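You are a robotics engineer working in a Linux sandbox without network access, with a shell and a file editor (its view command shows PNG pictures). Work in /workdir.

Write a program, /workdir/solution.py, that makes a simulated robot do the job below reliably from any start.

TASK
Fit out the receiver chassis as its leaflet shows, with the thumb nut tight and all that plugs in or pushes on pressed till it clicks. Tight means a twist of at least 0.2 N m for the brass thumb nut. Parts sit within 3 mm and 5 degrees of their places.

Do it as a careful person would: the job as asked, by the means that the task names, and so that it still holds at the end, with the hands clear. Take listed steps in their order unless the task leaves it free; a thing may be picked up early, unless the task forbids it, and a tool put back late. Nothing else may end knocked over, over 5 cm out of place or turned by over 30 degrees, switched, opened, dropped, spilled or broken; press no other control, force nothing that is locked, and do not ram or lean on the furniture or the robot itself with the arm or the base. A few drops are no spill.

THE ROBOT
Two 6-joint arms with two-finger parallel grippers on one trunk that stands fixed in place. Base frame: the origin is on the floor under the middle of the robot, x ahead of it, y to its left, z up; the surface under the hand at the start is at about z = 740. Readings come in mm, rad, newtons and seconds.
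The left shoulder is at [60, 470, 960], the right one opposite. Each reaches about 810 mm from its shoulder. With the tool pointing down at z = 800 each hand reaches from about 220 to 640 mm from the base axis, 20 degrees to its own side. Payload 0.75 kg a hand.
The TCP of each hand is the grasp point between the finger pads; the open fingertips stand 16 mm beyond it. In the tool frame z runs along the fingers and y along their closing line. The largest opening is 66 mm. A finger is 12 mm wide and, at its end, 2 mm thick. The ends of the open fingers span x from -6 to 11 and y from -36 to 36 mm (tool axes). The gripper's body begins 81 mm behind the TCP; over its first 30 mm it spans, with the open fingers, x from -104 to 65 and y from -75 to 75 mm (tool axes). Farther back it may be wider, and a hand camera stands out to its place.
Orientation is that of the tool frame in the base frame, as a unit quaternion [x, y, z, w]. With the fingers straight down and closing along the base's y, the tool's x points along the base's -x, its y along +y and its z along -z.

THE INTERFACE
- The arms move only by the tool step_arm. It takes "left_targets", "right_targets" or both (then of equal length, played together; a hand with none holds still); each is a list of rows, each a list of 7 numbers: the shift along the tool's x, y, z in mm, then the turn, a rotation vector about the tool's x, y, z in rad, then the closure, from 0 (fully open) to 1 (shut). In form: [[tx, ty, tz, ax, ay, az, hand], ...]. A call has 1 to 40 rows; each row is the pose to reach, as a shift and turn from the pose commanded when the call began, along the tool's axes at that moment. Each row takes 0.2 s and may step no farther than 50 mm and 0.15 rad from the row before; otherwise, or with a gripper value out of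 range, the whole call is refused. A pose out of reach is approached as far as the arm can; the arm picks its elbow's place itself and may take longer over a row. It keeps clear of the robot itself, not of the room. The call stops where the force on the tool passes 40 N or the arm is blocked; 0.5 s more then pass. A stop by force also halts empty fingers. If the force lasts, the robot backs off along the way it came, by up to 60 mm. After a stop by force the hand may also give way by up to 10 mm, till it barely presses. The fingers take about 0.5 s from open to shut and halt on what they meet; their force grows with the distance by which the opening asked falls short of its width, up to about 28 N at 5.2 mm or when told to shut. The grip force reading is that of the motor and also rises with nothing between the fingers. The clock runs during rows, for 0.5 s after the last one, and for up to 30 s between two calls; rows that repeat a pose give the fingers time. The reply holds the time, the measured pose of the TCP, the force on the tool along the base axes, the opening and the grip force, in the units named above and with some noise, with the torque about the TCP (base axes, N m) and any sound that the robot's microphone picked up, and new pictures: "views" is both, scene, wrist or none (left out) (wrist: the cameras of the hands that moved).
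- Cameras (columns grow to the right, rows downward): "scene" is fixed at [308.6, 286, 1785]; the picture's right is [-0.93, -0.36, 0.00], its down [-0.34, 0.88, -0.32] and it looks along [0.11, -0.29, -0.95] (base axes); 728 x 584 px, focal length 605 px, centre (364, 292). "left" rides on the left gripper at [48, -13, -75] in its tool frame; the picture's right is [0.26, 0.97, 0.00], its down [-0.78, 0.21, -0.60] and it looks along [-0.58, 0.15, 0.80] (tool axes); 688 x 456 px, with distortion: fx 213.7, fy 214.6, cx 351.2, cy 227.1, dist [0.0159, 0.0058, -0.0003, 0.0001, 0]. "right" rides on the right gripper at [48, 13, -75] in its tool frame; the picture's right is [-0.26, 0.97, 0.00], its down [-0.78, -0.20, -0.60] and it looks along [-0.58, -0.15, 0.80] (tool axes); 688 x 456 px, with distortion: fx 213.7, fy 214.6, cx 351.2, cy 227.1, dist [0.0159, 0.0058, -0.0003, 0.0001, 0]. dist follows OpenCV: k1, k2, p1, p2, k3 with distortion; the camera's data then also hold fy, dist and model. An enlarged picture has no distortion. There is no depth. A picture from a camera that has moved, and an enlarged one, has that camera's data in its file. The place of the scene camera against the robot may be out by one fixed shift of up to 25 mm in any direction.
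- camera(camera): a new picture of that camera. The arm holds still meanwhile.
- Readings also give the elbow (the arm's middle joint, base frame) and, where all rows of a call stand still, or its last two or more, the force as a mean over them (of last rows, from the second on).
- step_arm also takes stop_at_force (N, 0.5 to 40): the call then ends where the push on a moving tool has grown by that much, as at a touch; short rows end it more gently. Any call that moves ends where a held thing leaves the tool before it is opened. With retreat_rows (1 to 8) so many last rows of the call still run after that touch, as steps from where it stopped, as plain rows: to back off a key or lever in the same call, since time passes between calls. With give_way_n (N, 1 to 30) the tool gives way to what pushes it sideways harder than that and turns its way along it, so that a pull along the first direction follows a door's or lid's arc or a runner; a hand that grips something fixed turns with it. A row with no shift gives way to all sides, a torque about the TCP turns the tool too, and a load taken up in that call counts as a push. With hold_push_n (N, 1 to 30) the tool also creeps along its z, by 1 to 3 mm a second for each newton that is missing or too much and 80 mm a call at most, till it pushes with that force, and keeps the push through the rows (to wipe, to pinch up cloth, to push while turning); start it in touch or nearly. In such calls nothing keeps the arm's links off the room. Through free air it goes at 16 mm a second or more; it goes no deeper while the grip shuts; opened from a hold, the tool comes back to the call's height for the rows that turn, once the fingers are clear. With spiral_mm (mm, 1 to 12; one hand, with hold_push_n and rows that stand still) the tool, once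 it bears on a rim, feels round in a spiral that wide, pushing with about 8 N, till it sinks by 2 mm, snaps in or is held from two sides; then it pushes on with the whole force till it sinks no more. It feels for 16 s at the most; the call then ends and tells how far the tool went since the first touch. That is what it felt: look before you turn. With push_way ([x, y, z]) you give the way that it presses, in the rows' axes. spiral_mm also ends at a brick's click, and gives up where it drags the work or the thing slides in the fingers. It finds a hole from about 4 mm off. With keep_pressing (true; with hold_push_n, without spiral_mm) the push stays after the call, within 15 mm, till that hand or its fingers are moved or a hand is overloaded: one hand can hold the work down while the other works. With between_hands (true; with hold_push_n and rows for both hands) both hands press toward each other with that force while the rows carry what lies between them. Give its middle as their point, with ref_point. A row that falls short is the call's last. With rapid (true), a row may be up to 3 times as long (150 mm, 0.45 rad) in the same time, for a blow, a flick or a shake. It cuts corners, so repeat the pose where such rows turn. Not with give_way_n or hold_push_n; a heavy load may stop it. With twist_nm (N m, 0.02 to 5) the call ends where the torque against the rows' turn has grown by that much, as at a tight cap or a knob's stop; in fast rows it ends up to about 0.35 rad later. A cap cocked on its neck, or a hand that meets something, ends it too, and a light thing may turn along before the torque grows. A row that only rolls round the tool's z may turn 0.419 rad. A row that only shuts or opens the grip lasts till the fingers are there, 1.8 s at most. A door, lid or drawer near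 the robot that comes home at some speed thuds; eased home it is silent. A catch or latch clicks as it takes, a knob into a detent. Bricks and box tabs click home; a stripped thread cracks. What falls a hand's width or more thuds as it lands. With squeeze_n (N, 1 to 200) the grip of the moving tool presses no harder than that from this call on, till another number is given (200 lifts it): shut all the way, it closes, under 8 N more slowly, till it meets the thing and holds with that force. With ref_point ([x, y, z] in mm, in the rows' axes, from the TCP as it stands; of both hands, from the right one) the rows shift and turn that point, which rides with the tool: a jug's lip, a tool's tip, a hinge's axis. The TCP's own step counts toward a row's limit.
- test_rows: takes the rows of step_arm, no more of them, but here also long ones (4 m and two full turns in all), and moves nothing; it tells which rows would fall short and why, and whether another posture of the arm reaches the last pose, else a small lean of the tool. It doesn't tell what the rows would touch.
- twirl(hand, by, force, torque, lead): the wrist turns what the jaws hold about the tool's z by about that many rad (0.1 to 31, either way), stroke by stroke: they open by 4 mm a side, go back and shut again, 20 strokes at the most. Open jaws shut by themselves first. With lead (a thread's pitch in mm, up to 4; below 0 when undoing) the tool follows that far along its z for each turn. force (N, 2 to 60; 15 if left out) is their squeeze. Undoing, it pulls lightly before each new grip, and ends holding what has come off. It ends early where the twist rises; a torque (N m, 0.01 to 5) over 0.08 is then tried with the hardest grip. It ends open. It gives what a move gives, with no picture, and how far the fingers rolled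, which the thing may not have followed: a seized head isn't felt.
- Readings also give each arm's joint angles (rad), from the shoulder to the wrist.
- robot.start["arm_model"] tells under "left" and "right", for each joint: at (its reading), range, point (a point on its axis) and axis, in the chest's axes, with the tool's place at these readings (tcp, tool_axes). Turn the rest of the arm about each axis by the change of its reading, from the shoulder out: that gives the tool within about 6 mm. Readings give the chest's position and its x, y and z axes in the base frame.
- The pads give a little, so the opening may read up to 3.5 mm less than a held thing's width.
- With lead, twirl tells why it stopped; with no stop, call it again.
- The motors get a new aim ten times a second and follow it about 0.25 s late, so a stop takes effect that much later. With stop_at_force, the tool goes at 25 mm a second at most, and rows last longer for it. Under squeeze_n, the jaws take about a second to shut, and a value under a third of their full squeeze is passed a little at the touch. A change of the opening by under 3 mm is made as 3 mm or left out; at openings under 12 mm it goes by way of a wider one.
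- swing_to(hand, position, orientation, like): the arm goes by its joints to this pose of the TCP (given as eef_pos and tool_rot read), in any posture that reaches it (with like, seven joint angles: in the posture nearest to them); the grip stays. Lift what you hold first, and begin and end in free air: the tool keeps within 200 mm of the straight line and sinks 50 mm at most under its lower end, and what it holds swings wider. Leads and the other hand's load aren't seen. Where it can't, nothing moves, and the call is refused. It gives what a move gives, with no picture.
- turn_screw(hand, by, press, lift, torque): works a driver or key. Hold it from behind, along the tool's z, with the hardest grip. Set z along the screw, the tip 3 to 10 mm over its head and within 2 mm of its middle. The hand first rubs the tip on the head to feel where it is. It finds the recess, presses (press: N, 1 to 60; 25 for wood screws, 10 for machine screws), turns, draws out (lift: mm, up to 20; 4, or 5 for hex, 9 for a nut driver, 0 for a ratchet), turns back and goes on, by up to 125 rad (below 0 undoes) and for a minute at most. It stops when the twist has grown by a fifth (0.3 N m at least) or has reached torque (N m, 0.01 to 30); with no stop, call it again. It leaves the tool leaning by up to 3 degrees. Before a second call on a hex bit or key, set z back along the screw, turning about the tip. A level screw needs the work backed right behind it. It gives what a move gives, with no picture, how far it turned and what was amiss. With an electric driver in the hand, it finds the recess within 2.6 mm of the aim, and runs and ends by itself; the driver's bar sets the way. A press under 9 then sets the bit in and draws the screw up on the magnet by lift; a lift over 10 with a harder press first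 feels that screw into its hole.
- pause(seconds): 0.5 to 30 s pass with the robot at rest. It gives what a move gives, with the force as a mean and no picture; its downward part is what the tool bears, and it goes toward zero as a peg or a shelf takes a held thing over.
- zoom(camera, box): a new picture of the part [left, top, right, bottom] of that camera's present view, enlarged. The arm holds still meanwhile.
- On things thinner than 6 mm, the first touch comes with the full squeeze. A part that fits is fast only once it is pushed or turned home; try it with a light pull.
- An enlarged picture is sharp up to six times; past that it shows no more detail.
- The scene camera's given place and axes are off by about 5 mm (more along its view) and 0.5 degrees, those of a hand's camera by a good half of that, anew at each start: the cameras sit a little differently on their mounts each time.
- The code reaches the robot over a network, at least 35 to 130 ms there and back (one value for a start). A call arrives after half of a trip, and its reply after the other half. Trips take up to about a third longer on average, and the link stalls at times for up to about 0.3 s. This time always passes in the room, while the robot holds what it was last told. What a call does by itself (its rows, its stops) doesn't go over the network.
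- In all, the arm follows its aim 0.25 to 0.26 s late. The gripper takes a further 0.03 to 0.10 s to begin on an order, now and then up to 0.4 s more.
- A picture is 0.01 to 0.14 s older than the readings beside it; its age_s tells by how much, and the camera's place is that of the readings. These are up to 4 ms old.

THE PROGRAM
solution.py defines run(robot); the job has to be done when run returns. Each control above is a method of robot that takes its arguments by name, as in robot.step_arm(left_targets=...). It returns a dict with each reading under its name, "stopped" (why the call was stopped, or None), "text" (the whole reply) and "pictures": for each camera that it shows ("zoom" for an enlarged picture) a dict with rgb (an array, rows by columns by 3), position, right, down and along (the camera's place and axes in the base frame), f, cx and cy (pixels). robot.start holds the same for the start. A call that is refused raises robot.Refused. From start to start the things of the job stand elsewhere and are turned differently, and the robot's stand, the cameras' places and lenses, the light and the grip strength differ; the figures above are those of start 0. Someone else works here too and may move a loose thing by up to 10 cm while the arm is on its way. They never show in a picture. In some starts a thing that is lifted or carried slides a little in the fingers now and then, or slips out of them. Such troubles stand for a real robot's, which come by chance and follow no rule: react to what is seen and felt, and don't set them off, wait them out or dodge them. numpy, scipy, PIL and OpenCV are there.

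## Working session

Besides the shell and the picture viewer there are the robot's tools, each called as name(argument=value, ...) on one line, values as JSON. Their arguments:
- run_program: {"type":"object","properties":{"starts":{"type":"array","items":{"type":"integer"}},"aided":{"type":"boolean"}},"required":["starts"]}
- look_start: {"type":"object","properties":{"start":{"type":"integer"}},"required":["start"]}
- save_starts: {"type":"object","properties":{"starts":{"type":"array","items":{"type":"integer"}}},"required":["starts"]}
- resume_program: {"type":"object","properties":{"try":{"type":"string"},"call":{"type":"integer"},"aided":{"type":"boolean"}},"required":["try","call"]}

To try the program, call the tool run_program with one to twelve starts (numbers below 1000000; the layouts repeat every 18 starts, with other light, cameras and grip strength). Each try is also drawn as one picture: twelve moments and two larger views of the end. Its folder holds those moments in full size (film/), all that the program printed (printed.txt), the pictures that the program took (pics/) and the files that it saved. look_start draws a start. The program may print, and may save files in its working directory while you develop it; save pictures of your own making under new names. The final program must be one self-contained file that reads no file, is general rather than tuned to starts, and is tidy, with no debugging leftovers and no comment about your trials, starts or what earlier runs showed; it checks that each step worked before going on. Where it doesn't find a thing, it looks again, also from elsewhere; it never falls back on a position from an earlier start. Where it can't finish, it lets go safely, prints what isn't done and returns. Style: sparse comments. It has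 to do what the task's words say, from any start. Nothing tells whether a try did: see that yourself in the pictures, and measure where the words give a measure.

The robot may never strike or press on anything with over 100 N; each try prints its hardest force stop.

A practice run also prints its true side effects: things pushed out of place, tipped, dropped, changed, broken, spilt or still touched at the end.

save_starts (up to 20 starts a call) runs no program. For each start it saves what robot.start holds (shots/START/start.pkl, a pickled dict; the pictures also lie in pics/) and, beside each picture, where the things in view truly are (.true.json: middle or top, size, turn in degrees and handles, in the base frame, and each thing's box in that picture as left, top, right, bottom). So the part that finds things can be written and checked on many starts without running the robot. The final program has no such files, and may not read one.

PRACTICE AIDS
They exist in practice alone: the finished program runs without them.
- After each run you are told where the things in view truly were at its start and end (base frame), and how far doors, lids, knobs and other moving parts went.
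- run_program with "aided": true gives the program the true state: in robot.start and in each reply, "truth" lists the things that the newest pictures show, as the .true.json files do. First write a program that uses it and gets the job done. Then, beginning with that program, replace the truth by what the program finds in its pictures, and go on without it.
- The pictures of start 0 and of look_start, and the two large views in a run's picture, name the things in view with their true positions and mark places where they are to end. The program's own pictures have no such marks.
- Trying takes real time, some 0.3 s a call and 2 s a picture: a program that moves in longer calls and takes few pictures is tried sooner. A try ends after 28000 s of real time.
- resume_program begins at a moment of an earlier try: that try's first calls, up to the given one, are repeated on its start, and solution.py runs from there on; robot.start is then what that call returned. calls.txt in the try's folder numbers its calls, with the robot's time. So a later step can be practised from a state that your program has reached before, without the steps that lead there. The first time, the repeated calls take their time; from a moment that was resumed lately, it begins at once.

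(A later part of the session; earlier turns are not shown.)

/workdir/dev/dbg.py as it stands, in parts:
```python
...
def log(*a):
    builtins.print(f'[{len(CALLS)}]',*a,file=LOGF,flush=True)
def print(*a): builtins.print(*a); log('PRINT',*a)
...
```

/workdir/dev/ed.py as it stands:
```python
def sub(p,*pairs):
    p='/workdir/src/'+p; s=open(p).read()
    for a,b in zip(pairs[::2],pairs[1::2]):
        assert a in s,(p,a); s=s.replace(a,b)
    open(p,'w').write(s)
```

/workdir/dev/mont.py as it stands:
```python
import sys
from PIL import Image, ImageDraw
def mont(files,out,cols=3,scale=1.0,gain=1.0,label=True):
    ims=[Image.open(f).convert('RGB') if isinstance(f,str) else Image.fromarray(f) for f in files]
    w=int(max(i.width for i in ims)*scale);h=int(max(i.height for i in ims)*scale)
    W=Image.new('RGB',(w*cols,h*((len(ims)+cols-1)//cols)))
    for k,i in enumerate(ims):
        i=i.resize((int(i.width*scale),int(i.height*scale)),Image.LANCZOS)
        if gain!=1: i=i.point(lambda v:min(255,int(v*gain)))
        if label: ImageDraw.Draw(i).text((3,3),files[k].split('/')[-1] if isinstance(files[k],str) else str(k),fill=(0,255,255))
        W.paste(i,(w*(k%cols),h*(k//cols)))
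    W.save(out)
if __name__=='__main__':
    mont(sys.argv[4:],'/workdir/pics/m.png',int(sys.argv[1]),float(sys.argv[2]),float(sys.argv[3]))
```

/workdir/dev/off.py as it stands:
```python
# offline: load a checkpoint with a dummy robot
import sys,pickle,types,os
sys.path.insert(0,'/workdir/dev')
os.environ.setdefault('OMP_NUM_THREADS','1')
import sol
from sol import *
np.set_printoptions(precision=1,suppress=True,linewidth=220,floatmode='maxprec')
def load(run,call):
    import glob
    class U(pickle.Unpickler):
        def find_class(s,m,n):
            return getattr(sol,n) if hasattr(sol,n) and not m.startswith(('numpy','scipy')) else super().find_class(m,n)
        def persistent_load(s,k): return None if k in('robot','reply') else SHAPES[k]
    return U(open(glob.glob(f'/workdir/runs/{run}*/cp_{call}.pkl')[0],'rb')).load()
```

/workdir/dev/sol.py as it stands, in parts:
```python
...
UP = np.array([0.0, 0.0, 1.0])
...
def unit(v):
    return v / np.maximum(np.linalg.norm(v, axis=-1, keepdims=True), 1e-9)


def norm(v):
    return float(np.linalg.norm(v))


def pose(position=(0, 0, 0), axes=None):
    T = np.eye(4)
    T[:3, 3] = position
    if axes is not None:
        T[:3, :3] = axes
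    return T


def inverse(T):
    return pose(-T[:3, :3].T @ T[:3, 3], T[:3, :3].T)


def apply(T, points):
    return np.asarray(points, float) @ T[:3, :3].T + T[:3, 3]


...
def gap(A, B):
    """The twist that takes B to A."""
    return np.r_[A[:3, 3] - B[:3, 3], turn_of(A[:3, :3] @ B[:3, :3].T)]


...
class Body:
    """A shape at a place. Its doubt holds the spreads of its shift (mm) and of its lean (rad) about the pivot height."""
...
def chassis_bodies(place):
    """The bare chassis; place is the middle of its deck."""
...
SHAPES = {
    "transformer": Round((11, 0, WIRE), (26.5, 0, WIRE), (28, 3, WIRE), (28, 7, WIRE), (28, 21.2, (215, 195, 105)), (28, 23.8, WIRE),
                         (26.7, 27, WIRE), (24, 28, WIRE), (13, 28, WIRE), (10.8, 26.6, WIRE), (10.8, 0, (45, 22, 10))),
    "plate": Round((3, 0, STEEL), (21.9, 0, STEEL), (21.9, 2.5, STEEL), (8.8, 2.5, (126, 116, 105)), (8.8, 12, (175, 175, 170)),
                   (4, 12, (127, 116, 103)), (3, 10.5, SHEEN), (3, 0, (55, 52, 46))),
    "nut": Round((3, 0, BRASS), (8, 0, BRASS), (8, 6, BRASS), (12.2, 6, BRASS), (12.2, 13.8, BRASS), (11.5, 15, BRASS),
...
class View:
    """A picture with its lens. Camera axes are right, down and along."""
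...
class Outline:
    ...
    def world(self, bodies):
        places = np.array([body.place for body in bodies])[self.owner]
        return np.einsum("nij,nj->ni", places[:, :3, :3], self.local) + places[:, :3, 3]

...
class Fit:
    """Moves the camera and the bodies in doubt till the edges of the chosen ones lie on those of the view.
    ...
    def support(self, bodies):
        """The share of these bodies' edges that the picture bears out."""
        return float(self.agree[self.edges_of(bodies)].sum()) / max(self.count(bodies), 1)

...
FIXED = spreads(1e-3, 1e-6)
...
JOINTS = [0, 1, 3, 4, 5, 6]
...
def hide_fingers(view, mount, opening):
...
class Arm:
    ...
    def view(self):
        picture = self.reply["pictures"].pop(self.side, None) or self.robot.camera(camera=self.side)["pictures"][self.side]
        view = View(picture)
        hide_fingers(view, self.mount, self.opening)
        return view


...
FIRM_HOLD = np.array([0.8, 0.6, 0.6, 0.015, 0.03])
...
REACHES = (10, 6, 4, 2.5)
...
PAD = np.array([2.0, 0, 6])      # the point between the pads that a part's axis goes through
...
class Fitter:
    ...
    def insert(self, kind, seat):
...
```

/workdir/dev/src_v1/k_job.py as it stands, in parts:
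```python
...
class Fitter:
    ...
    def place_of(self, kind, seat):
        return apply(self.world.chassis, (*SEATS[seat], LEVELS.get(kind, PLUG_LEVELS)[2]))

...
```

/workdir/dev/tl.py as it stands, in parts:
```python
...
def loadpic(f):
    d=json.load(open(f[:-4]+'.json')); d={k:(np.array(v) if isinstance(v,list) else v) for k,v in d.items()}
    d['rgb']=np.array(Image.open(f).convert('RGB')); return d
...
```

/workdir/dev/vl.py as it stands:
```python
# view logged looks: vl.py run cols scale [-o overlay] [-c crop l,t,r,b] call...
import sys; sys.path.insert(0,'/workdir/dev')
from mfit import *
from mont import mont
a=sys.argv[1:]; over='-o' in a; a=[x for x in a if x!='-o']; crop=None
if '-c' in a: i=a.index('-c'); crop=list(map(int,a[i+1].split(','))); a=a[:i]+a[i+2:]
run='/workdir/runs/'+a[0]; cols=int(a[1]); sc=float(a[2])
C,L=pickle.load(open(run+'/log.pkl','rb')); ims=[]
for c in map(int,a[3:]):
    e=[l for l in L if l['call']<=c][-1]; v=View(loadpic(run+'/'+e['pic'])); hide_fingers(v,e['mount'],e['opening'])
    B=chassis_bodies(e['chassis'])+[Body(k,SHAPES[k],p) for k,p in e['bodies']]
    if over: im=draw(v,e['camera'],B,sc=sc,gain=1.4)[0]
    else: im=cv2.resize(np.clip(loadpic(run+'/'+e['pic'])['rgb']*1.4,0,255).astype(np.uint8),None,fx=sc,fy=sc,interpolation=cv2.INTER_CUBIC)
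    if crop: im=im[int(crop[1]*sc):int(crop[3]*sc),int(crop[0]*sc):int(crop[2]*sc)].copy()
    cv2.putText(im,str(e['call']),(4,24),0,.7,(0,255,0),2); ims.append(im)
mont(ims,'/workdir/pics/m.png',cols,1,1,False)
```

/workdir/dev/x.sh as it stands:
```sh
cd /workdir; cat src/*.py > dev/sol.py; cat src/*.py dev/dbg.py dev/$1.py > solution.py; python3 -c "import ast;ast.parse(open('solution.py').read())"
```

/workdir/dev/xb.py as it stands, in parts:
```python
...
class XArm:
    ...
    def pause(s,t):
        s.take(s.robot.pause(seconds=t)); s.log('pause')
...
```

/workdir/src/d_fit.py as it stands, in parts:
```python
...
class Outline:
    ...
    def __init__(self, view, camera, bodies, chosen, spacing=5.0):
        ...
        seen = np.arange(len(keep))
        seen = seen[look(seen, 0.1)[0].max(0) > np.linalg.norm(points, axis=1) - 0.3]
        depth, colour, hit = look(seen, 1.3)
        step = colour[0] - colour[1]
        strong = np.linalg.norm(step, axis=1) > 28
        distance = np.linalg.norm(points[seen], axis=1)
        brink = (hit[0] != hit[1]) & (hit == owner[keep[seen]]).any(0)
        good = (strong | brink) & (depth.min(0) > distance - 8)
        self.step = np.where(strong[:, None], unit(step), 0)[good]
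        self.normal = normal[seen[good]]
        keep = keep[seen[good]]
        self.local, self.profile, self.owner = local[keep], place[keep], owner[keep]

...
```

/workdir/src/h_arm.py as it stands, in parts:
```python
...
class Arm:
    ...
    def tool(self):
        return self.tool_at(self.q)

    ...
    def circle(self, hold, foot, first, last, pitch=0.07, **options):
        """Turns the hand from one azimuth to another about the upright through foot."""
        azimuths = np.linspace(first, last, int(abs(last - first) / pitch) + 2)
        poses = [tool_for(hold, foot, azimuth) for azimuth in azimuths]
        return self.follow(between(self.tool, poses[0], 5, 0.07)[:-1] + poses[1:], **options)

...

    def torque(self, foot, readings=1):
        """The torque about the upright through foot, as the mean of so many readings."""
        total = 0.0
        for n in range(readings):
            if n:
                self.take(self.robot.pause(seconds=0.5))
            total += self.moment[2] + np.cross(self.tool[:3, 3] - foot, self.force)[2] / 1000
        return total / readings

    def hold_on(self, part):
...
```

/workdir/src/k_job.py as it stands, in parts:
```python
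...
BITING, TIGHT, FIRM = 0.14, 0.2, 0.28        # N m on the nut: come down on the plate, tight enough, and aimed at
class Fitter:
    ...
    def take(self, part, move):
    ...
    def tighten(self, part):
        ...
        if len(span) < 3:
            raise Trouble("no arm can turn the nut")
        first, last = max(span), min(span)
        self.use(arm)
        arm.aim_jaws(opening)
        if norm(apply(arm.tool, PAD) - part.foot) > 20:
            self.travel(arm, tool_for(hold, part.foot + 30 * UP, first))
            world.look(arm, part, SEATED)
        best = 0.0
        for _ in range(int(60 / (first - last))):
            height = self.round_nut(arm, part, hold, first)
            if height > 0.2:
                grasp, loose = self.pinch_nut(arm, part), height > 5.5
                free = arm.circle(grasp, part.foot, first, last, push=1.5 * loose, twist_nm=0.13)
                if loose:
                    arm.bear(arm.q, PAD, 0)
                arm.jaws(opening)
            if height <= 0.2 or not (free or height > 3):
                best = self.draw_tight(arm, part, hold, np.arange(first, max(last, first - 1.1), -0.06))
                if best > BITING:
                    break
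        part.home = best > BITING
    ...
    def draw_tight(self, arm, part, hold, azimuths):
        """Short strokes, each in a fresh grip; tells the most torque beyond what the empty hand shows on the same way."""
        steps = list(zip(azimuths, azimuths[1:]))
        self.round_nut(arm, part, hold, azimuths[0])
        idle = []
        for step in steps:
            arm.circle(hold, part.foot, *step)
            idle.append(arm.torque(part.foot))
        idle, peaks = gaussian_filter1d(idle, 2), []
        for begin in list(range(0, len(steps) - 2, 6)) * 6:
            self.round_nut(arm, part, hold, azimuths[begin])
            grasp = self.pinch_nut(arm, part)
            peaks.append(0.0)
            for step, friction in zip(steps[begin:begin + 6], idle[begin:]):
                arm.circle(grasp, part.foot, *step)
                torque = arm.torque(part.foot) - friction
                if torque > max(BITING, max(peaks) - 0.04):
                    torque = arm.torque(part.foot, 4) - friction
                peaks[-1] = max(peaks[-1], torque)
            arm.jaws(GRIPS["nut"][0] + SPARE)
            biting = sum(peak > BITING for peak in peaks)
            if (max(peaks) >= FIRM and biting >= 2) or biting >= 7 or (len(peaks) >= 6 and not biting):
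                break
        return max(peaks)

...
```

View /workdir/runs/031_start26/film.png

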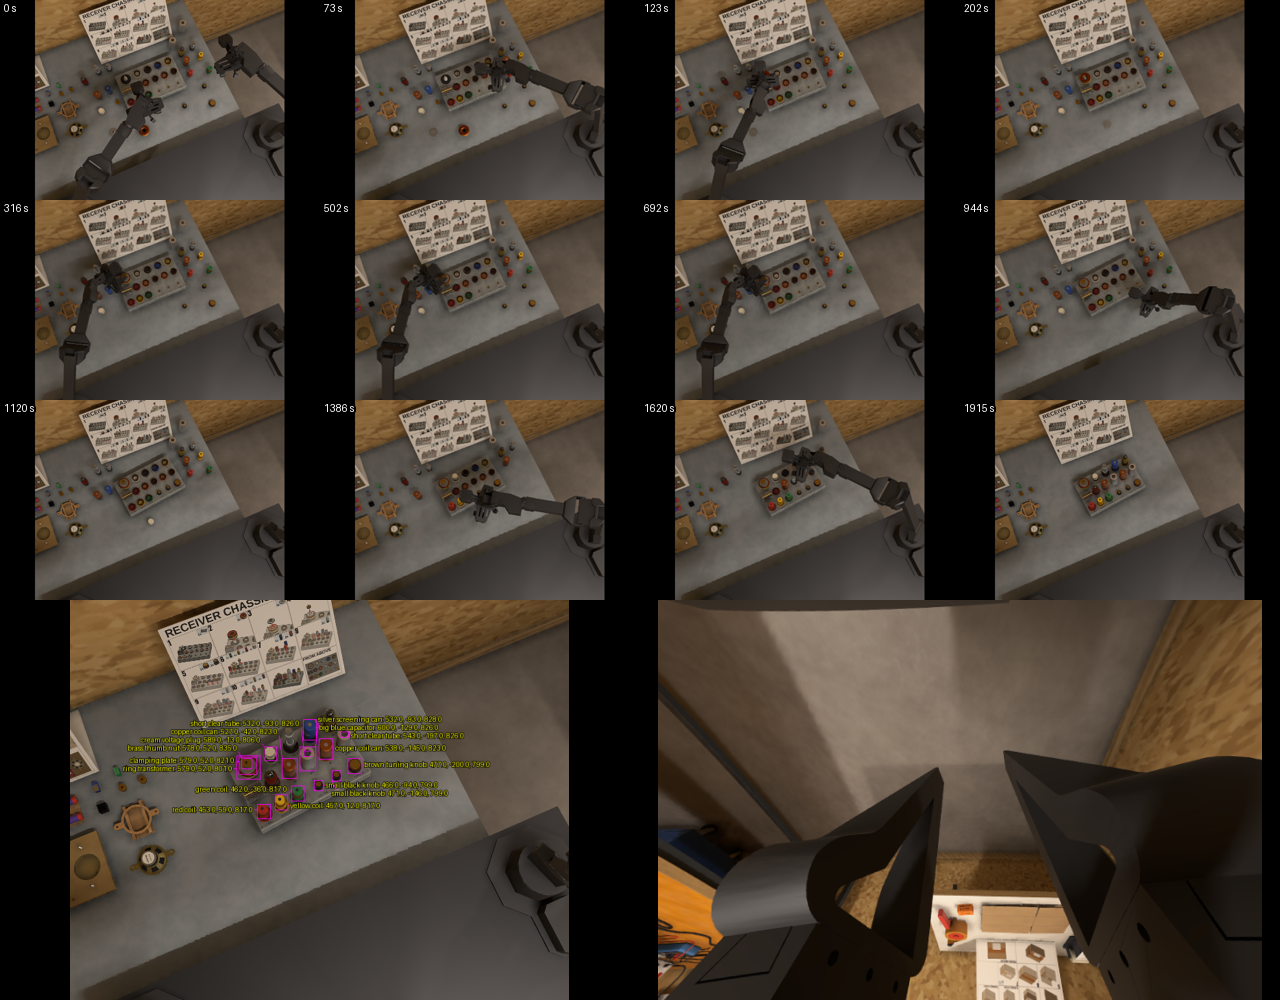

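```bash
cd /workdir && cat > dev/q1.py <<'E'
import sys; sys.path.insert(0,'/workdir/dev')
from off import *
run=sys.argv[1]; a,b=map(int,sys.argv[2:4])
C,L=pickle.load(open(f'/workdir/runs/{run}/log.pkl','rb'))
p0=None
for n in range(a,b):
    name,kw,r=C[n-1]
    if 'left_eef_pos' not in r or name=='pause': continue
    T=pose(r['left_eef_pos'],Rotation.from_quat(r['left_tool_rot']).as_matrix()); p=apply(T,PAD)
    way=unit((p-[60,470,0])*[1,1,0]); B=np.array([way,np.cross(UP,way),UP])
    rows=kw.get('left_targets',[])
    if p0 is None: p0=p
    print(n,len(rows),'op %.0f'%r['left_opening'],'az %.0f'%np.degrees(np.arctan2(-T[0,1],T[1,1])),'pos',B@(p-p0),'F',B@np.array(r['left_ft_force']),'Mz %.2f'%r['left_moment'][2],'q',np.degrees(np.array(r['left_joint angles'])[JOINTS]).round(1))
E
python3 dev/q1.py 031_start26 198 222; python3 dev/q1.py 031_start26 311 392
```

```text
198 2 op 37 az 3 pos [0. 0. 0.] F [ 3.2 -1.3  0.1] Mz 0.03 q [ 48.4  62.9  40.8 -49.2  51.1  75.3]
199 2 op 22 az 3 pos [-1.1  1.2 -0.7] F [-1.2  0.8  1.7] Mz 0.06 q [ 48.3  62.9  40.8 -48.8  51.4  75.3]
200 21 op 22 az -78 pos [-0.9 -5.4 -2.6] F [-10.8  -1.9   2.3] Mz 0.11 q [ 29.2  62.6  41.4  48.   50.5 -70.9]
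201 2 op 38 az -78 pos [-0.9 -5.5 -2.6] F [1.8 0.5 0.2] Mz -0.04 q [ 29.2  62.6  41.4  48.   50.5 -71. ]
202 13 op 38 az 2 pos [-1.   0.3  1. ] F [-9.5  1.8  1.6] Mz -0.06 q [ 48.4  62.3  42.  -49.6  50.6  75.1]
203 2 op 22 az 3 pos [-1.   0.2  0.9] F [-5.3  0.4  0.7] Mz -0.09 q [ 48.4  62.3  42.  -49.8  50.6  75.6]
204 21 op 23 az -77 pos [-2.3 -5.1 -0.5] F [-6.2 -2.4  1.4] Mz 0.09 q [ 29.3  61.7  43.   48.4  49.8 -71.5]
205 2 op 38 az -77 pos [-2.3 -5.3 -0.4] F [ 1.3 -0.2 -0.9] Mz -0.01 q [ 29.3  61.7  43.   48.4  49.8 -71.6]
206 13 op 38 az 2 pos [-0.7  1.8  1.6] F [-8.5  2.6  1. ] Mz -0.10 q [ 48.3  61.9  42.7 -50.2  50.   75.5]
207 2 op 38 az 2 pos [-0.   0.6 -0.6] F [ 3.4 -0.6  0. ] Mz 0.01 q [ 48.3  62.3  42.3 -49.7  49.8  75.5]
208 2 op 38 az 2 pos [-1.4 -0.6 -1.7] F [10.  -1.8 -3. ] Mz 0.04 q [ 48.3  62.3  42.2 -48.8  50.2  74.6]
209 2 op 38 az 2 pos [-1.3  0.  -0.1] F [ 9.2 -1.6 -2.5] Mz 0.00 q [ 48.3  62.   42.5 -49.1  50.1  74.9]
210 2 op 23 az 2 pos [-1.6  0.1 -0.1] F [ 6.3  0.1 -0.5] Mz -0.01 q [ 48.3  62.   42.5 -49.1  50.2  74.9]
211 21 op 22 az -77 pos [-3.4 -5.4 -1.6] F [-7.6 -2.7  0.2] Mz 0.12 q [ 29.4  61.7  42.8  47.3  50.2 -70.5]
212 2 op 38 az -77 pos [-3.4 -5.6 -1.6] F [ 1.5 -0.4  0.2] Mz 0.05 q [ 29.4  61.7  42.8  47.4  50.2 -70.5]
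213 13 op 38 az 2 pos [-1.   5.4  3.1] F [-9.3  1.8  1.9] Mz -0.12 q [ 47.9  61.6  43.  -50.1  49.8  75.3]
214 4 op 38 az 4 pos [-4.1  0.3  0.5] F [-9.4  2.1  1.2] Mz -0.04 q [ 48.5  62.1  42.1 -49.1  51.5  76. ]
215 2 op 38 az 3 pos [-3.3 -2.   0.1] F [-3.4 -0.1  0.7] Mz 0.02 q [ 48.6  62.1  42.1 -48.8  51.2  75.9]
216 2 op 38 az 3 pos [-5.6 -1.  -0.8] F [-6.2  1.2  1.5] Mz 0.03 q [ 48.6  62.1  42.1 -48.7  51.8  75.4]
217 2 op 24 az 3 pos [-5.3 -1.3 -0.6] F [ 2.9 -0.5  0.9] Mz 0.13 q [ 48.7  62.1  42.2 -48.9  51.7  75.4]
218 21 op 24 az -78 pos [-5.5 -3.5 -2.4] F [-9.3 -1.3  3. ] Mz 0.11 q [ 29.1  61.8  42.5  47.1  51.1 -71.3]
219 2 op 38 az -78 pos [-5.5 -3.5 -2.3] F [ 1.1 -0.3 -0.1] Mz 0.03 q [ 29.1  61.8  42.5  47.2  51.1 -71.3]
220 13 op 38 az 2 pos [-1.1 -3.3  3.2] F [-7.9  2.4  0.8] Mz -0.04 q [ 48.8  61.6  43.  -50.5  50.   76.2]
221 3 op 38 az 3 pos [-2.4 -1.2  1.9] F [-1.5  0.7  1.4] Mz -0.05 q [ 48.8  62.   42.6 -50.7  50.8  77.4]
311 14 op 37 az 2 pos [0. 0. 0.] F [-7.   2.2  0.9] Mz -0.08 q [ 48.6  58.   49.5 -52.7  47.5  79.5]
312 6 op 37 az 2 pos [ -2.9  -0.5 -10.5] F [-7.4  1.8  1.4] Mz 0.03 q [ 48.7  59.1  48.9 -52.1  48.4  79.5]
313 2 op 37 az -1 pos [ -2.9  -0.6 -15.5] F [ 8.6 -1.2 -3.8] Mz 0.08 q [ 48.1  57.6  52.9 -53.2  43.9  78.8]
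314 2 op 37 az -5 pos [ -3.5   0.7 -12.1] F [ 9.1 -1.  -3. ] Mz 0.08 q [ 47.4  55.4  57.1 -54.5  39.3  77.7]
315 2 op 37 az -8 pos [ -3.9  -0.4 -13.4] F [ 7.8 -1.3 -4.1] Mz 0.09 q [ 46.7  54.   59.8 -53.8  35.5  75.6]
316 2 op 37 az -12 pos [ -4.1  -0.6 -12.9] F [ 7.9 -1.6 -2.9] Mz 0.06 q [ 45.9  52.8  62.3 -53.7  31.8  73.4]
317 2 op 37 az -15 pos [ -4.5  -0.6 -13.3] F [ 6.6 -1.2 -3.4] Mz 0.08 q [ 44.9  51.6  64.3 -51.9  28.   69.1]
318 2 op 37 az -19 pos [ -4.   -0.7 -13.3] F [ 5.5 -1.5 -3.3] Mz 0.06 q [ 44.1  50.9  65.9 -50.4  24.5  65.1]
319 2 op 37 az -22 pos [ -3.8   1.  -12. ] F [ 6.8 -1.3 -3.7] Mz 0.09 q [ 43.   50.1  67.2 -47.3  21.3  59.8]
320 2 op 37 az -26 pos [ -3.2   0.1 -12.3] F [ 6.1 -0.9 -1.9] Mz 0.10 q [ 42.1  49.5  68.5 -43.5  17.8  53.5]
321 2 op 37 az -29 pos [ -2.7  -0.3 -12.6] F [ 6.6 -1.7 -3.3] Mz 0.04 q [ 41.2  49.2  69.1 -35.9  15.   43.6]
322 2 op 37 az -32 pos [ -3.1  -0.5 -13. ] F [ 5.7 -1.2 -3. ] Mz 0.05 q [ 40.2  49.   69.5 -24.6  13.3  30. ]
323 2 op 37 az -36 pos [ -2.8  -0.5 -12.6] F [ 7.3 -0.7 -2.5] Mz 0.03 q [ 39.3  48.8  70.  -11.8  11.6  14.4]
324 2 op 37 az -40 pos [ -2.4  -1.7 -10.3] F [ 2.7 -1.2 -2.9] Mz 0.04 q [38.2 48.6 70.1  8.9 11.3 -9.1]
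325 2 op 37 az -42 pos [ -3.5  -0.7 -10.9] F [-4.6 -1.  -0.3] Mz 0.07 q [ 37.2  48.6  70.1  21.6  12.5 -23.6]
326 2 op 37 az -46 pos [ -3.2  -1.1 -11.3] F [-5.1 -0.7  1.8] Mz 0.04 q [ 36.3  49.   69.2  32.6  15.  -37.6]
327 2 op 37 az -50 pos [ -2.7  -1.4 -12.1] F [-6.7 -1.   1.4] Mz 0.04 q [ 35.2  49.6  68.1  41.3  17.9 -48.5]
328 2 op 37 az -53 pos [ -2.9  -1.6 -12.7] F [-5.  -0.7  1.7] Mz 0.09 q [ 34.3  50.2  66.8  44.9  21.1 -54.5]
329 2 op 37 az -57 pos [ -1.5  -2.3 -12.7] F [-4.5 -1.3  1.4] Mz 0.05 q [ 33.4  51.1  65.2  49.3  24.2 -61.4]
330 2 op 37 az -60 pos [ -2.   -2.8 -11.6] F [-4.6 -1.3  3.2] Mz 0.04 q [ 32.6  51.8  63.6  50.6  27.8 -65.2]
331 11 op 37 az 2 pos [-1.9 -0.6 -9.8] F [-7.7  1.9  1.5] Mz -0.09 q [ 48.6  58.6  49.9 -52.5  47.2  79.6]
332 2 op 37 az 2 pos [ -2.8   0.  -11.6] F [-6.2  1.5  1.6] Mz -0.04 q [ 48.6  58.8  49.8 -52.6  47.4  79.7]
333 2 op 22 az 2 pos [ -2.7   1.2 -12. ] F [-7.2  2.2  1.2] Mz -0.01 q [ 48.6  59.2  49.  -52.4  48.1  79.7]
334 2 op 21 az -1 pos [ -1.6   1.6 -12.7] F [ 7.6 -1.1 -1.5] Mz 0.09 q [ 47.8  57.4  53.  -52.9  43.2  78.6]
335 2 op 21 az -5 pos [ -1.1   1.5 -12.7] F [10.9 -1.2 -1.9] Mz 0.26 q [ 47.1  55.9  55.9 -53.2  39.4  77.1]
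339 2 op 21 az -8 pos [ -1.    1.1 -12.7] F [14.6 -1.7 -4.4] Mz 0.32 q [ 46.4  54.4  59.1 -53.7  35.1  75.4]
343 2 op 21 az -12 pos [ -1.1   0.6 -12.9] F [16.6 -1.3 -5.1] Mz 0.32 q [ 45.7  53.4  61.  -52.6  32.   71.9]
347 2 op 21 az -15 pos [ -2.5   0.1 -13.1] F [16.8 -0.9 -6. ] Mz 0.27 q [ 44.7  52.   63.5 -50.3  28.   67.2]
351 2 op 21 az -18 pos [ -2.4  -0.3 -13.4] F [12.5 -1.1 -5.6] Mz 0.10 q [ 44.1  51.2  65.2 -49.8  24.9  64.7]
352 2 op 37 az -19 pos [ -3.9   1.  -13.2] F [ 8.  -0.6 -2.3] Mz 0.05 q [ 44.   50.9  65.8 -50.3  24.8  64.7]
353 2 op 37 az -18 pos [ -4.    0.7 -13. ] F [ 0.5 -1.  -3.1] Mz -0.07 q [ 44.   50.9  65.7 -49.6  24.9  64.7]
354 3 op 37 az -18 pos [ -5.9  -1.8 -10.3] F [ 2.  -0.7 -3.5] Mz 0.01 q [ 44.   50.3  65.6 -46.1  25.4  61.7]
355 2 op 23 az -18 pos [ -6.1  -1.6 -10.2] F [ 5.5 -0.2 -0.2] Mz -0.04 q [ 44.   50.3  65.6 -46.1  25.6  61.7]
356 2 op 23 az -22 pos [ -6.4  -1.8 -10. ] F [10.  -2.   0.5] Mz 0.13 q [ 43.3  49.6  67.  -43.5  22.7  56.5]
357 2 op 23 az -25 pos [ -7.2  -2.3 -10.2] F [ 8.6 -1.4 -0.4] Mz 0.27 q [ 42.4  48.9  68.4 -39.5  19.7  50.3]
361 2 op 23 az -29 pos [ -7.5  -2.5 -10.2] F [11.  -1.1 -1. ] Mz 0.19 q [ 41.3  48.5  69.1 -30.5  17.3  38.5]
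365 2 op 23 az -32 pos [ -7.3  -2.6 -10.3] F [ 5.1 -2.2  0.4] Mz 0.37 q [ 40.4  48.2  69.6 -21.3  15.3  26.7]
369 2 op 23 az -36 pos [ -7.1  -2.7 -10.4] F [-1.6  0.   1.5] Mz 0.18 q [39.4 48.1 69.7 -8.9 14.4 11.8]
370 2 op 23 az -39 pos [ -6.8  -2.9 -10.2] F [-2.  -1.2  0.5] Mz 0.31 q [38.4 48.1 69.7  4.3 14.2 -4. ]
374 2 op 37 az -39 pos [ -6.5  -2.5 -10.3] F [ 2.  -0.6 -0.5] Mz -0.01 q [38.4 48.2 69.8  4.4 14.  -4.2]
375 2 op 37 az -39 pos [-6.3  0.7 -9.7] F [ 6.2 -0.9 -3.1] Mz 0.05 q [38.3 47.8 71.4  4.1 10.9 -4.2]
376 3 op 37 az -39 pos [ -7.7  -2.9 -10.7] F [ 6.7 -0.7 -2.4] Mz 0.02 q [38.2 47.7 71.7  9.4 11.  -8.8]
377 2 op 23 az -39 pos [ -7.9  -3.1 -10.6] F [ 5.9 -0.4 -0.5] Mz 0.14 q [38.2 47.7 71.7 10.2 11.1 -9.7]
378 2 op 24 az -42 pos [ -8.5  -3.1 -10.4] F [-0.4 -2.   0.7] Mz 0.16 q [ 37.5  47.7  71.6  20.9  12.3 -22.6]
379 2 op 24 az -46 pos [ -8.4  -3.1 -10.6] F [-6.8 -2.4  1.3] Mz 0.26 q [ 36.4  48.   70.9  32.9  14.6 -37.6]
383 2 op 24 az -49 pos [ -7.9  -3.1 -10.8] F [-5.9 -1.9  0.7] Mz 0.22 q [ 35.6  48.3  70.4  41.3  16.4 -48.1]
387 2 op 24 az -53 pos [ -7.6  -3.3 -10.7] F [-4.8 -2.7 -0.4] Mz 0.18 q [ 34.5  49.   68.9  46.6  20.3 -56. ]
388 2 op 24 az -56 pos [ -7.6  -3.5 -10.6] F [-5.1 -1.6  0.5] Mz 0.19 q [ 33.5  49.6  67.8  51.   23.3 -62.8]
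389 2 op 24 az -60 pos [ -8.3  -3.3 -10.5] F [-4.7 -2.4  0.2] Mz 0.13 q [ 32.6  50.3  66.4  52.5  26.9 -66.6]
390 2 op 38 az -60 pos [-8.  -3.8 -9.7] F [ 3.2 -0.5 -0.5] Mz 0.00 q [ 32.6  50.3  66.4  53.2  26.9 -67.2]
391 11 op 38 az 2 pos [-5.8  5.  -6.7] F [-7.5  2.1  1. ] Mz -0.06 q [ 48.4  57.8  51.1 -53.3  47.8  80.4]
```

```bash
cd /workdir && python3 - <<'E'
import sys; sys.path.insert(0,'dev')
from ed import sub
sub('k_job.py','''        idle = []
        for step in steps:
            arm.circle(hold, part.foot, *step)
            idle.append(arm.torque(part.foot))
        idle, peaks = gaussian_filter1d(idle, 2), []
''','''        idle, peaks = gaussian_filter1d([arm.twist(hold, part.foot, *step) for step in steps], 2), []
''','''            peaks.append(0.0)
            for step, friction in zip(steps[begin:begin + 6], idle[begin:]):
                arm.circle(grasp, part.foot, *step)
                torque = arm.torque(part.foot) - friction
                if torque > max(BITING, max(peaks) - 0.04):
                    torque = arm.torque(part.foot, 4) - friction
                peaks[-1] = max(peaks[-1], torque)
''','''            torques = [arm.twist(grasp, part.foot, *step) for step in steps[begin:begin + 6]] - idle[begin:begin + 6]
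            peaks.append(max(torques[1:] + torques[:-1]) / 2)
''','biting >= 7','biting >= 6',
'''        best = 0.0
        for _ in range(int(60''','''        best, origin = 0.0, world.place_of("nut", "post")
        for _ in range(int(60''',
'''                free = arm.circle(grasp, part.foot, first, last,''','''                dragged = (part.foot - origin) * [1, 1, 0]       # the strokes lean against any creep of the chassis
                free = arm.circle(grasp, part.foot - dragged / max(4, norm(dragged) / 1.5), first, last,''')
sub('h_arm.py','''    def torque(self, foot, readings=1):
        """The torque about the upright through foot, as the mean of so many readings."""
        total = 0.0
        for n in range(readings):
            if n:
                self.take(self.robot.pause(seconds=0.5))
            total += self.moment[2] + np.cross(self.tool[:3, 3] - foot, self.force)[2] / 1000
        return total / readings
''','''    def twist(self, hold, foot, first, last):
        """A short turn about the upright through foot; tells the torque at its end."""
        self.circle(hold, foot, first, last)
        return self.moment[2] + np.cross(self.tool[:3, 3] - foot, self.force)[2] / 1000
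''')
E
sed -i "s/^spy(Arm,'torque'.*/spy(Arm,'twist',lambda A,r,n,*a: TQ.append('%d'%(100*r)))/" dev/dbg.py
for d in runs/031*; do echo $d; sed 's/  */ /g; s/\[ /[/g; s/ \]/]/g' $d/log.txt | awk '/=====/{k=$3" "$4} /REHOLD/{print k": "$0}' | sed 's/look . ov [0-9.]* ch [0-9./]* d [0-9. ]*//' | cut -c1-120; done
```

```text
runs/031_start19
voltage plug: [531] | held 0.44/92 [-0.1 -0. 0.3] [-3. 16.] REHOLD
yellow coil: [582] | held 0.45/184 [-0. -0.1 0.3] [-11. -16.] REHOLD
screen EF1: [776] | held 0.41/152 [-0.3 -0.1 0.4] [7. -3.] REHOLD
screen EF1: [777] | held 0.45/153 [-0.2 0. 0.] [-1. -3.] REHOLD
runs/031_start25
voltage plug: [585] | held 0.37/89 [-3. -0.2 1.2] [-4. -79.] REHOLD
runs/031_start26
plate post: [79] | held 0.55/57 [1.1 -0.2 -0.] [-1. 7.] REHOLD
plate post: [80] | held 0.46/57 [0.2 0.5 -0.7] [1. -64.] REHOLD
plate post: [118] | held 0.45/58 [2.7 0.1 -0.1] [5. 96.] REHOLD
nut post: [144] | held 0.41/35 [5.6 0.4 -1.7] [1. 38.] REHOLD
voltage plug: [595] CHASSIS [-2.3 1.4 10.2] | held 0.26/119 [-1.1 0.3 0.] [3. 86.] REHOLD
voltage plug: [597] | held 0.29/124 [-4.2 -0.1 2.3] [-1. -171.] REHOLD
voltage plug: [599] | held 0.36/116 [2.4 -0.1 -1.8] [-5. 91.] REHOLD
voltage plug: [601] | held 0.39/121 [2.3 -0. -0.4] [-1. -8.] REHOLD
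voltage plug: [628] | held 0.37/91 [-2.6 0.1 1.] [1. -79.] REHOLD
screen EF2: [918] | held 0.38/180 [-0.2 -0.1 0.] [-4. -4.] REHOLD
runs/031_start31
plate post: [58] | held 0.33/55 [4.1 0.8 0.2] [-4. 24.] REHOLD
plate post: [60] | held 0.40/51 [-3.4 -0.5 -0.3] [0. -29.] REHOLD
voltage plug: [510] | held 0.40/88 [0.1 -0.2 -0.] [-7. 4.] REHOLD
screen EF1: [736] | held 0.36/173 [-0.2 -0.1 0.3] [1. 2.] REHOLD
```

```bash
cd /workdir && python3 dev/vl.py 031_start26 3 2 -o -c 240,60,460,330 58 79 118 144 595 597 599 628 629 && cp pics/m.png pics/m1.png && python3 dev/vl.py 031_start26 3 2 -c 240,60,460,330 58 79 118 144 595 597 599 628 629
```

```text
(no output)
```

View /workdir/pics/m1.png

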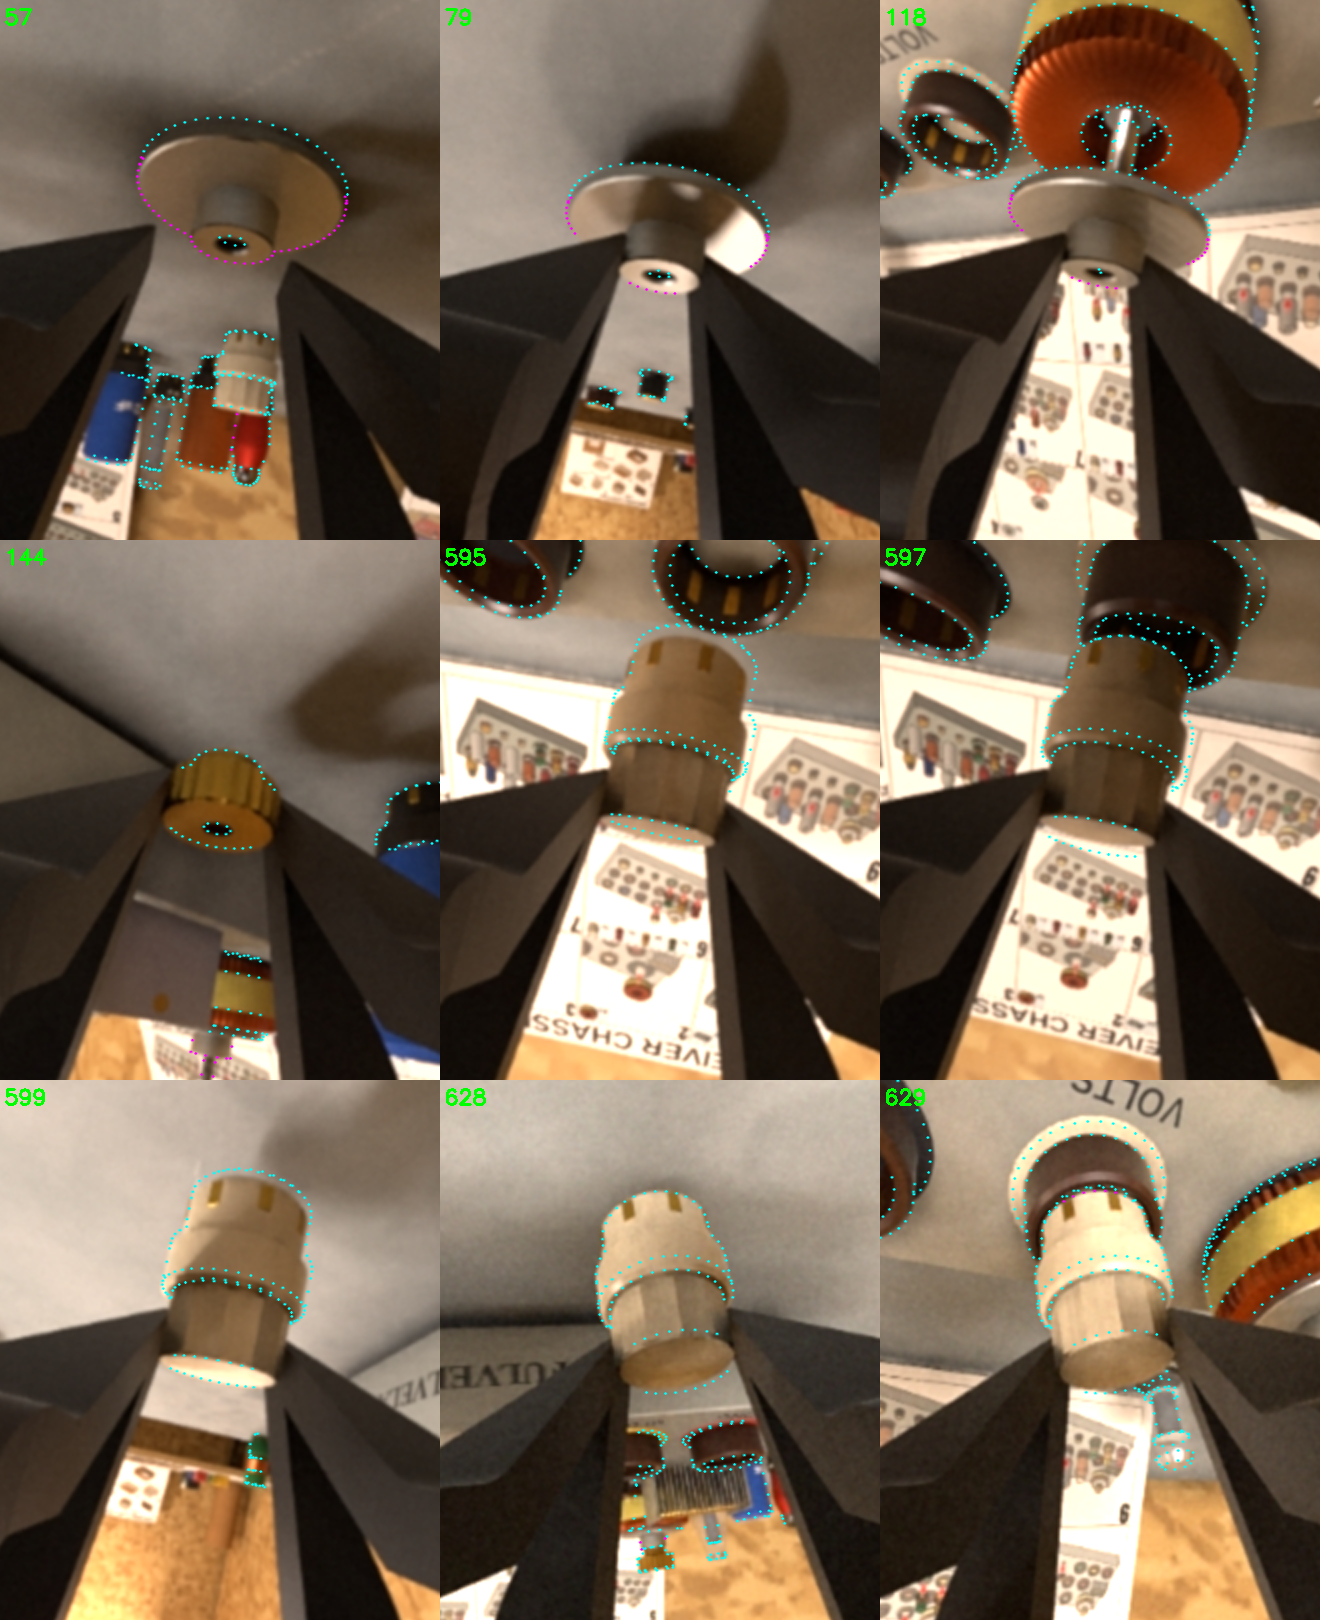

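```bash
cd /workdir && cat dev/mfit.py | head -40; cat dev/tl.py | head -30; cat > dev/hh.py <<'E'
# held-part harness: groups of looks with one grip
import sys,glob; sys.path.insert(0,'/workdir/dev')
from mfit import *
import sol
def grips(pats):
    for pat in pats:
      for run in sorted(glob.glob(f'/workdir/runs/{pat}*')):
        C,L=pickle.load(open(run+'/log.pkl','rb')); cur=[]
        for e in L+[dict(held=None)]:
            if e['held'] is None:
                if cur: yield run,cur
                cur=[]
            else: cur.append(e)
def setup(run,e):
    v=View(loadpic(run+'/'+e['pic'])); hide_fingers(v,e['mount'],e['opening'])
    P=[Body(k,SHAPES[k],p) for k,p in e['bodies']]
    return v,chassis_bodies(e['chassis'])+P,P[e['held']]
def hold_of(e): return e['mount']@inverse(e['camera'])@e['bodies'][e['held']][1]
E
cat > dev/h1.py <<'E'
from hh import *
from collections import defaultdict
R=defaultdict(list); dice=np.random.default_rng(0)
for run,G in grips(sys.argv[1:]):
    H=[hold_of(e) for e in G]; h0=H[0] if len(H)<3 else min(H,key=lambda h:sum(norm(gap(h,g)*[1,1,1,30,30,30]) for g in H))
    out=[]
    for e in G:
        v,B,p=setup(run,e); p.pivot=apply(inverse(h0),PAD)[2]; p.place=e['camera']@inverse(e['mount'])@h0
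        f=Fit(v,e['camera'],FIXED,B,[p],REACHES,None,{p:FIRM_HOLD},p)
        h=e['mount']@inverse(f.camera)@f.places[p]
        out.append(np.r_[f.support([p]),gap(inverse(h0)@h,np.eye(4))[:5]*[1,1,1,1e3,1e3]])
    out=np.array(out); R[p.kind].append(np.c_[out[:,:1],out[:,1:]-out[:,1:].mean(0)])
for k,v in R.items():
    v=np.vstack(v); print('%-13s n %2d sup min %.2f mean %.2f'%(k,len(v),v[:,0].min(),v[:,0].mean()),'sd',v[:,1:].std(0).round(2),'max',np.abs(v[:,1:]).max(0).round(1))
E
sh dev/x.sh full; cd dev; time python3 h1.py 031
```

```text
# dev: bundle fit of chassis model over scene mosaics
import sys; sys.path.insert(0,'/workdir/dev')
from tl import *
from sol import *
def mview(c,scale=1):
    R=c['R']; return View(dict(rgb=c['rgb'],f=c['f'],cx=c['cx'],cy=c['cy'],position=c['position'],right=R[:,0],down=R[:,1],along=R[:,2]))
def draw(view,camera,bodies,chosen=None,sc=1,gain=1.3,spacing=5,meas=None):
    o=Outline(view,camera,bodies,range(len(bodies)) if chosen is None else chosen,spacing)
    im=np.clip(view.rgb*gain,0,255).astype(np.uint8)
    if sc!=1: im=cv2.resize(im,None,fx=sc,fy=sc,interpolation=cv2.INTER_CUBIC)
    px=view.pixels(apply(inverse(camera),o.world(bodies)))
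    for p,s in zip((px+.5)*sc-.5,o.step): cv2.circle(im,(int(p[0]*16),int(p[1]*16)),12,(0,255,255) if s.any() else (255,0,255),-1,cv2.LINE_AA,4)
    return im,px
def camfit(view,camera,bodies,chosen,reaches):
    for reach in reaches:
        o=Outline(view,camera,bodies,chosen)
        for it in range(3):
            X=o.world(bodies); P=apply(inverse(camera),X); px=view.pixels(P)
            r,w=o.measure(px,reach)
            g=np.einsum('ni,nij->nj',o.normal,view.slopes(P))@camera[:3,:3].T
            J=-np.c_[g,np.cross(X-camera[:3,3],g)]
            d=np.zeros(6)
            for k in range(5):
                W=w/(1+((r-J@d)/(reach/3))**2)**2
                d=np.linalg.solve(J.T@(J*W[:,None])+1e-6*np.eye(6),J.T@(W*r))
            camera=nudged(camera,d)
    return camera,o,r-J@d,w,g
import numpy as np, cv2, json, glob, pickle, os
from PIL import Image
def loadpic(f):
    d=json.load(open(f[:-4]+'.json')); d={k:(np.array(v) if isinstance(v,list) else v) for k,v in d.items()}
    d['rgb']=np.array(Image.open(f).convert('RGB')); return d
def axes(d):
    R=np.array([d['right'],d['down'],d['along']],float).T
    u,_,v=np.linalg.svd(R); return u@v
def mosaic(run,k=6):
    s=loadpic(sorted(glob.glob(run+'/pics/*_scene.png'))[-1])
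    H,W=s['rgb'].shape[:2]
    M=cv2.resize(s['rgb'],(W*k,H*k),interpolation=cv2.INTER_CUBIC)
    f=s['f']*k;cx=s['cx']*k;cy=s['cy']*k
    for fn in sorted(glob.glob(run+'/pics/*_zoom.png')):
        z=loadpic(fn); a=f/z['f']
        # pixel centre convention: index+0.5
        A=np.array([[a,0,cx-a*z['cx']+.5*a-.5],[0,a,cy-a*z['cy']+.5*a-.5]])
        cv2.warpAffine(z['rgb'],A,(W*k,H*k),dst=M,flags=cv2.INTER_NEAREST if abs(a-1)<2e-3 else cv2.INTER_LINEAR,borderMode=cv2.BORDER_TRANSPARENT)
    return dict(rgb=M,f=f,cx=cx,cy=cy,position=s['position'],R=axes(s))
def proj(c,P):
    d=(np.asarray(P,float)-c['position'])@c['R']
    return np.stack([c['cx']+c['f']*d[...,0]/d[...,2]-.5,c['cy']+c['f']*d[...,1]/d[...,2]-.5],-1)
def back(c,uv,z):
    uv=np.asarray(uv,float)
    d=np.stack([(uv[...,0]+.5-c['cx'])/c['f'],(uv[...,1]+.5-c['cy'])/c['f'],np.ones(uv.shape[:-1])],-1)@c['R'].T
    return c['position']+d*((z-c['position'][2])/d[...,2])[...,None]
def facing(c,p,w,h,res):
    p=np.array(p,float); a=p-c['position'];a/=np.linalg.norm(a)
    r=np.cross(a,[0,0,1.]);r/=np.linalg.norm(r);dn=np.cross(a,r)
    u,v=np.meshgrid((np.arange(int(w/res))-w/res/2)*res,(np.arange(int(h/res))-h/res/2)*res)
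transformer   n 12 sup min 0.59 mean 0.66 sd [0.08 0.04 0.04 0.85 1.98] max [0.2 0.1 0.1 2.1 3.8]
plate         n 19 sup min 0.42 mean 0.66 sd [0.3  0.06 0.22 1.64 8.98] max [ 0.7  0.1  0.5  3.4 26.8]
nut           n 13 sup min 0.46 mean 0.72 sd [0.13 0.03 0.06 0.67 9.44] max [ 0.3  0.1  0.1  1.2 17.2]
black knob    n 24 sup min 0.81 mean 0.90 sd [0.05 0.02 0.07 0.91 1.95] max [0.1 0.  0.2 2.5 3.7]
brown knob    n 12 sup min 0.76 mean 0.87 sd [0.09 0.03 0.05 0.92 5.63] max [ 0.2  0.1  0.1  2.1 14.6]
voltage plug  n 19 sup min 0.23 mean 0.46 sd [0.18 0.09 0.06 1.56 4.04] max [0.4 0.2 0.1 3.8 9.8]
green coil    n 12 sup min 0.59 mean 0.67 sd [0.07 0.11 0.04 1.29 0.89] max [0.1 0.2 0.1 2.  1.5]
yellow coil   n 12 sup min 0.44 mean 0.53 sd [0.28 0.08 0.04 1.34 5.61] max [0.5 0.1 0.1 2.3 9.2]
red coil      n 19 sup min 0.51 mean 0.62 sd [0.4  0.04 0.08 1.12 8.72] max [ 1.5  0.1  0.2  2.9 31.7]
capacitor     n 15 sup min 0.49 mean 0.70 sd [0.14 0.1  0.08 1.25 2.01] max [0.4 0.2 0.2 3.  5.8]
copper can    n 24 sup min 0.68 mean 0.75 sd [0.05 0.04 0.04 0.69 1.1 ] max [0.1 0.1 0.1 1.6 3.1]
short tube    n 24 sup min 0.50 mean 0.66 sd [0.07 0.04 0.04 0.79 1.03] max [0.1 0.1 0.1 1.6 2.4]
screen        n 24 sup min 0.36 mean 0.51 sd [0.18 0.06 0.05 0.83 2.58] max [0.6 0.1 0.1 2.  6.9]
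tall tube     n 12 sup min 0.60 mean 0.64 sd [0.15 0.03 0.06 0.46 1.53] max [0.4 0.1 0.2 1.  3.5]
yellow tube   n 12 sup min 0.63 mean 0.75 sd [0.25 0.02 0.03 0.73 2.52] max [0.6 0.  0.1 1.3 5.1]
red tube      n 12 sup min 0.62 mean 0.70 sd [0.08 0.08 0.06 1.22 0.93] max [0.1 0.2 0.1 2.5 1.5]
real	0m11.629s
user	0m11.223s
sys	0m0.359s
```

```bash
cd /workdir && python3 - <<'E'
import sys; sys.path.insert(0,'dev')
from ed import sub
sub('d_fit.py','''        self.step = np.where(strong[:, None], unit(step), 0)[good]
''','''        pale = (colour.min((0, 2)) > 80) & view.dist.any()       # seen from near by, shade decides which side is the brighter
        self.step = np.where((strong & ~pale)[:, None], unit(step), 0)[good]
''')
E
sh dev/x.sh full; cd dev; python3 h1.py 031
```

```text
transformer   n 12 sup min 0.59 mean 0.66 sd [0.08 0.04 0.04 0.85 1.98] max [0.2 0.1 0.1 2.1 3.8]
plate         n 19 sup min 0.51 mean 0.72 sd [0.28 0.11 0.21 1.84 9.39] max [ 0.6  0.3  0.5  4.  31. ]
nut           n 13 sup min 0.46 mean 0.72 sd [0.13 0.03 0.06 0.67 9.44] max [ 0.3  0.1  0.1  1.2 17.2]
black knob    n 24 sup min 0.81 mean 0.90 sd [0.05 0.02 0.07 0.91 1.95] max [0.1 0.  0.2 2.5 3.7]
brown knob    n 12 sup min 0.76 mean 0.87 sd [0.09 0.03 0.05 0.92 5.63] max [ 0.2  0.1  0.1  2.1 14.6]
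voltage plug  n 19 sup min 0.53 mean 0.67 sd [0.11 0.06 0.09 1.23 5.56] max [ 0.3  0.1  0.2  4.1 17.9]
green coil    n 12 sup min 0.59 mean 0.67 sd [0.07 0.11 0.04 1.29 0.89] max [0.1 0.2 0.1 2.  1.5]
yellow coil   n 12 sup min 0.44 mean 0.53 sd [0.28 0.08 0.04 1.34 5.61] max [0.5 0.1 0.1 2.3 9.2]
red coil      n 19 sup min 0.51 mean 0.62 sd [0.4  0.04 0.08 1.12 8.72] max [ 1.5  0.1  0.2  2.9 31.7]
capacitor     n 15 sup min 0.49 mean 0.70 sd [0.14 0.1  0.08 1.25 2.01] max [0.4 0.2 0.2 3.  5.8]
copper can    n 24 sup min 0.68 mean 0.75 sd [0.05 0.04 0.04 0.69 1.1 ] max [0.1 0.1 0.1 1.6 3.1]
short tube    n 24 sup min 0.56 mean 0.72 sd [0.06 0.04 0.03 0.77 0.81] max [0.1 0.1 0.1 2.  2.3]
screen        n 24 sup min 0.55 mean 0.67 sd [0.06 0.1  0.03 1.24 0.98] max [0.2 0.3 0.1 3.2 1.9]
tall tube     n 12 sup min 0.73 mean 0.77 sd [0.07 0.03 0.03 0.4  0.71] max [0.2 0.1 0.1 0.6 1.6]
yellow tube   n 12 sup min 0.63 mean 0.75 sd [0.25 0.02 0.03 0.73 2.52] max [0.6 0.  0.1 1.3 5.1]
red tube      n 12 sup min 0.62 mean 0.70 sd [0.08 0.08 0.06 1.22 0.93] max [0.1 0.2 0.1 2.5 1.5]
```

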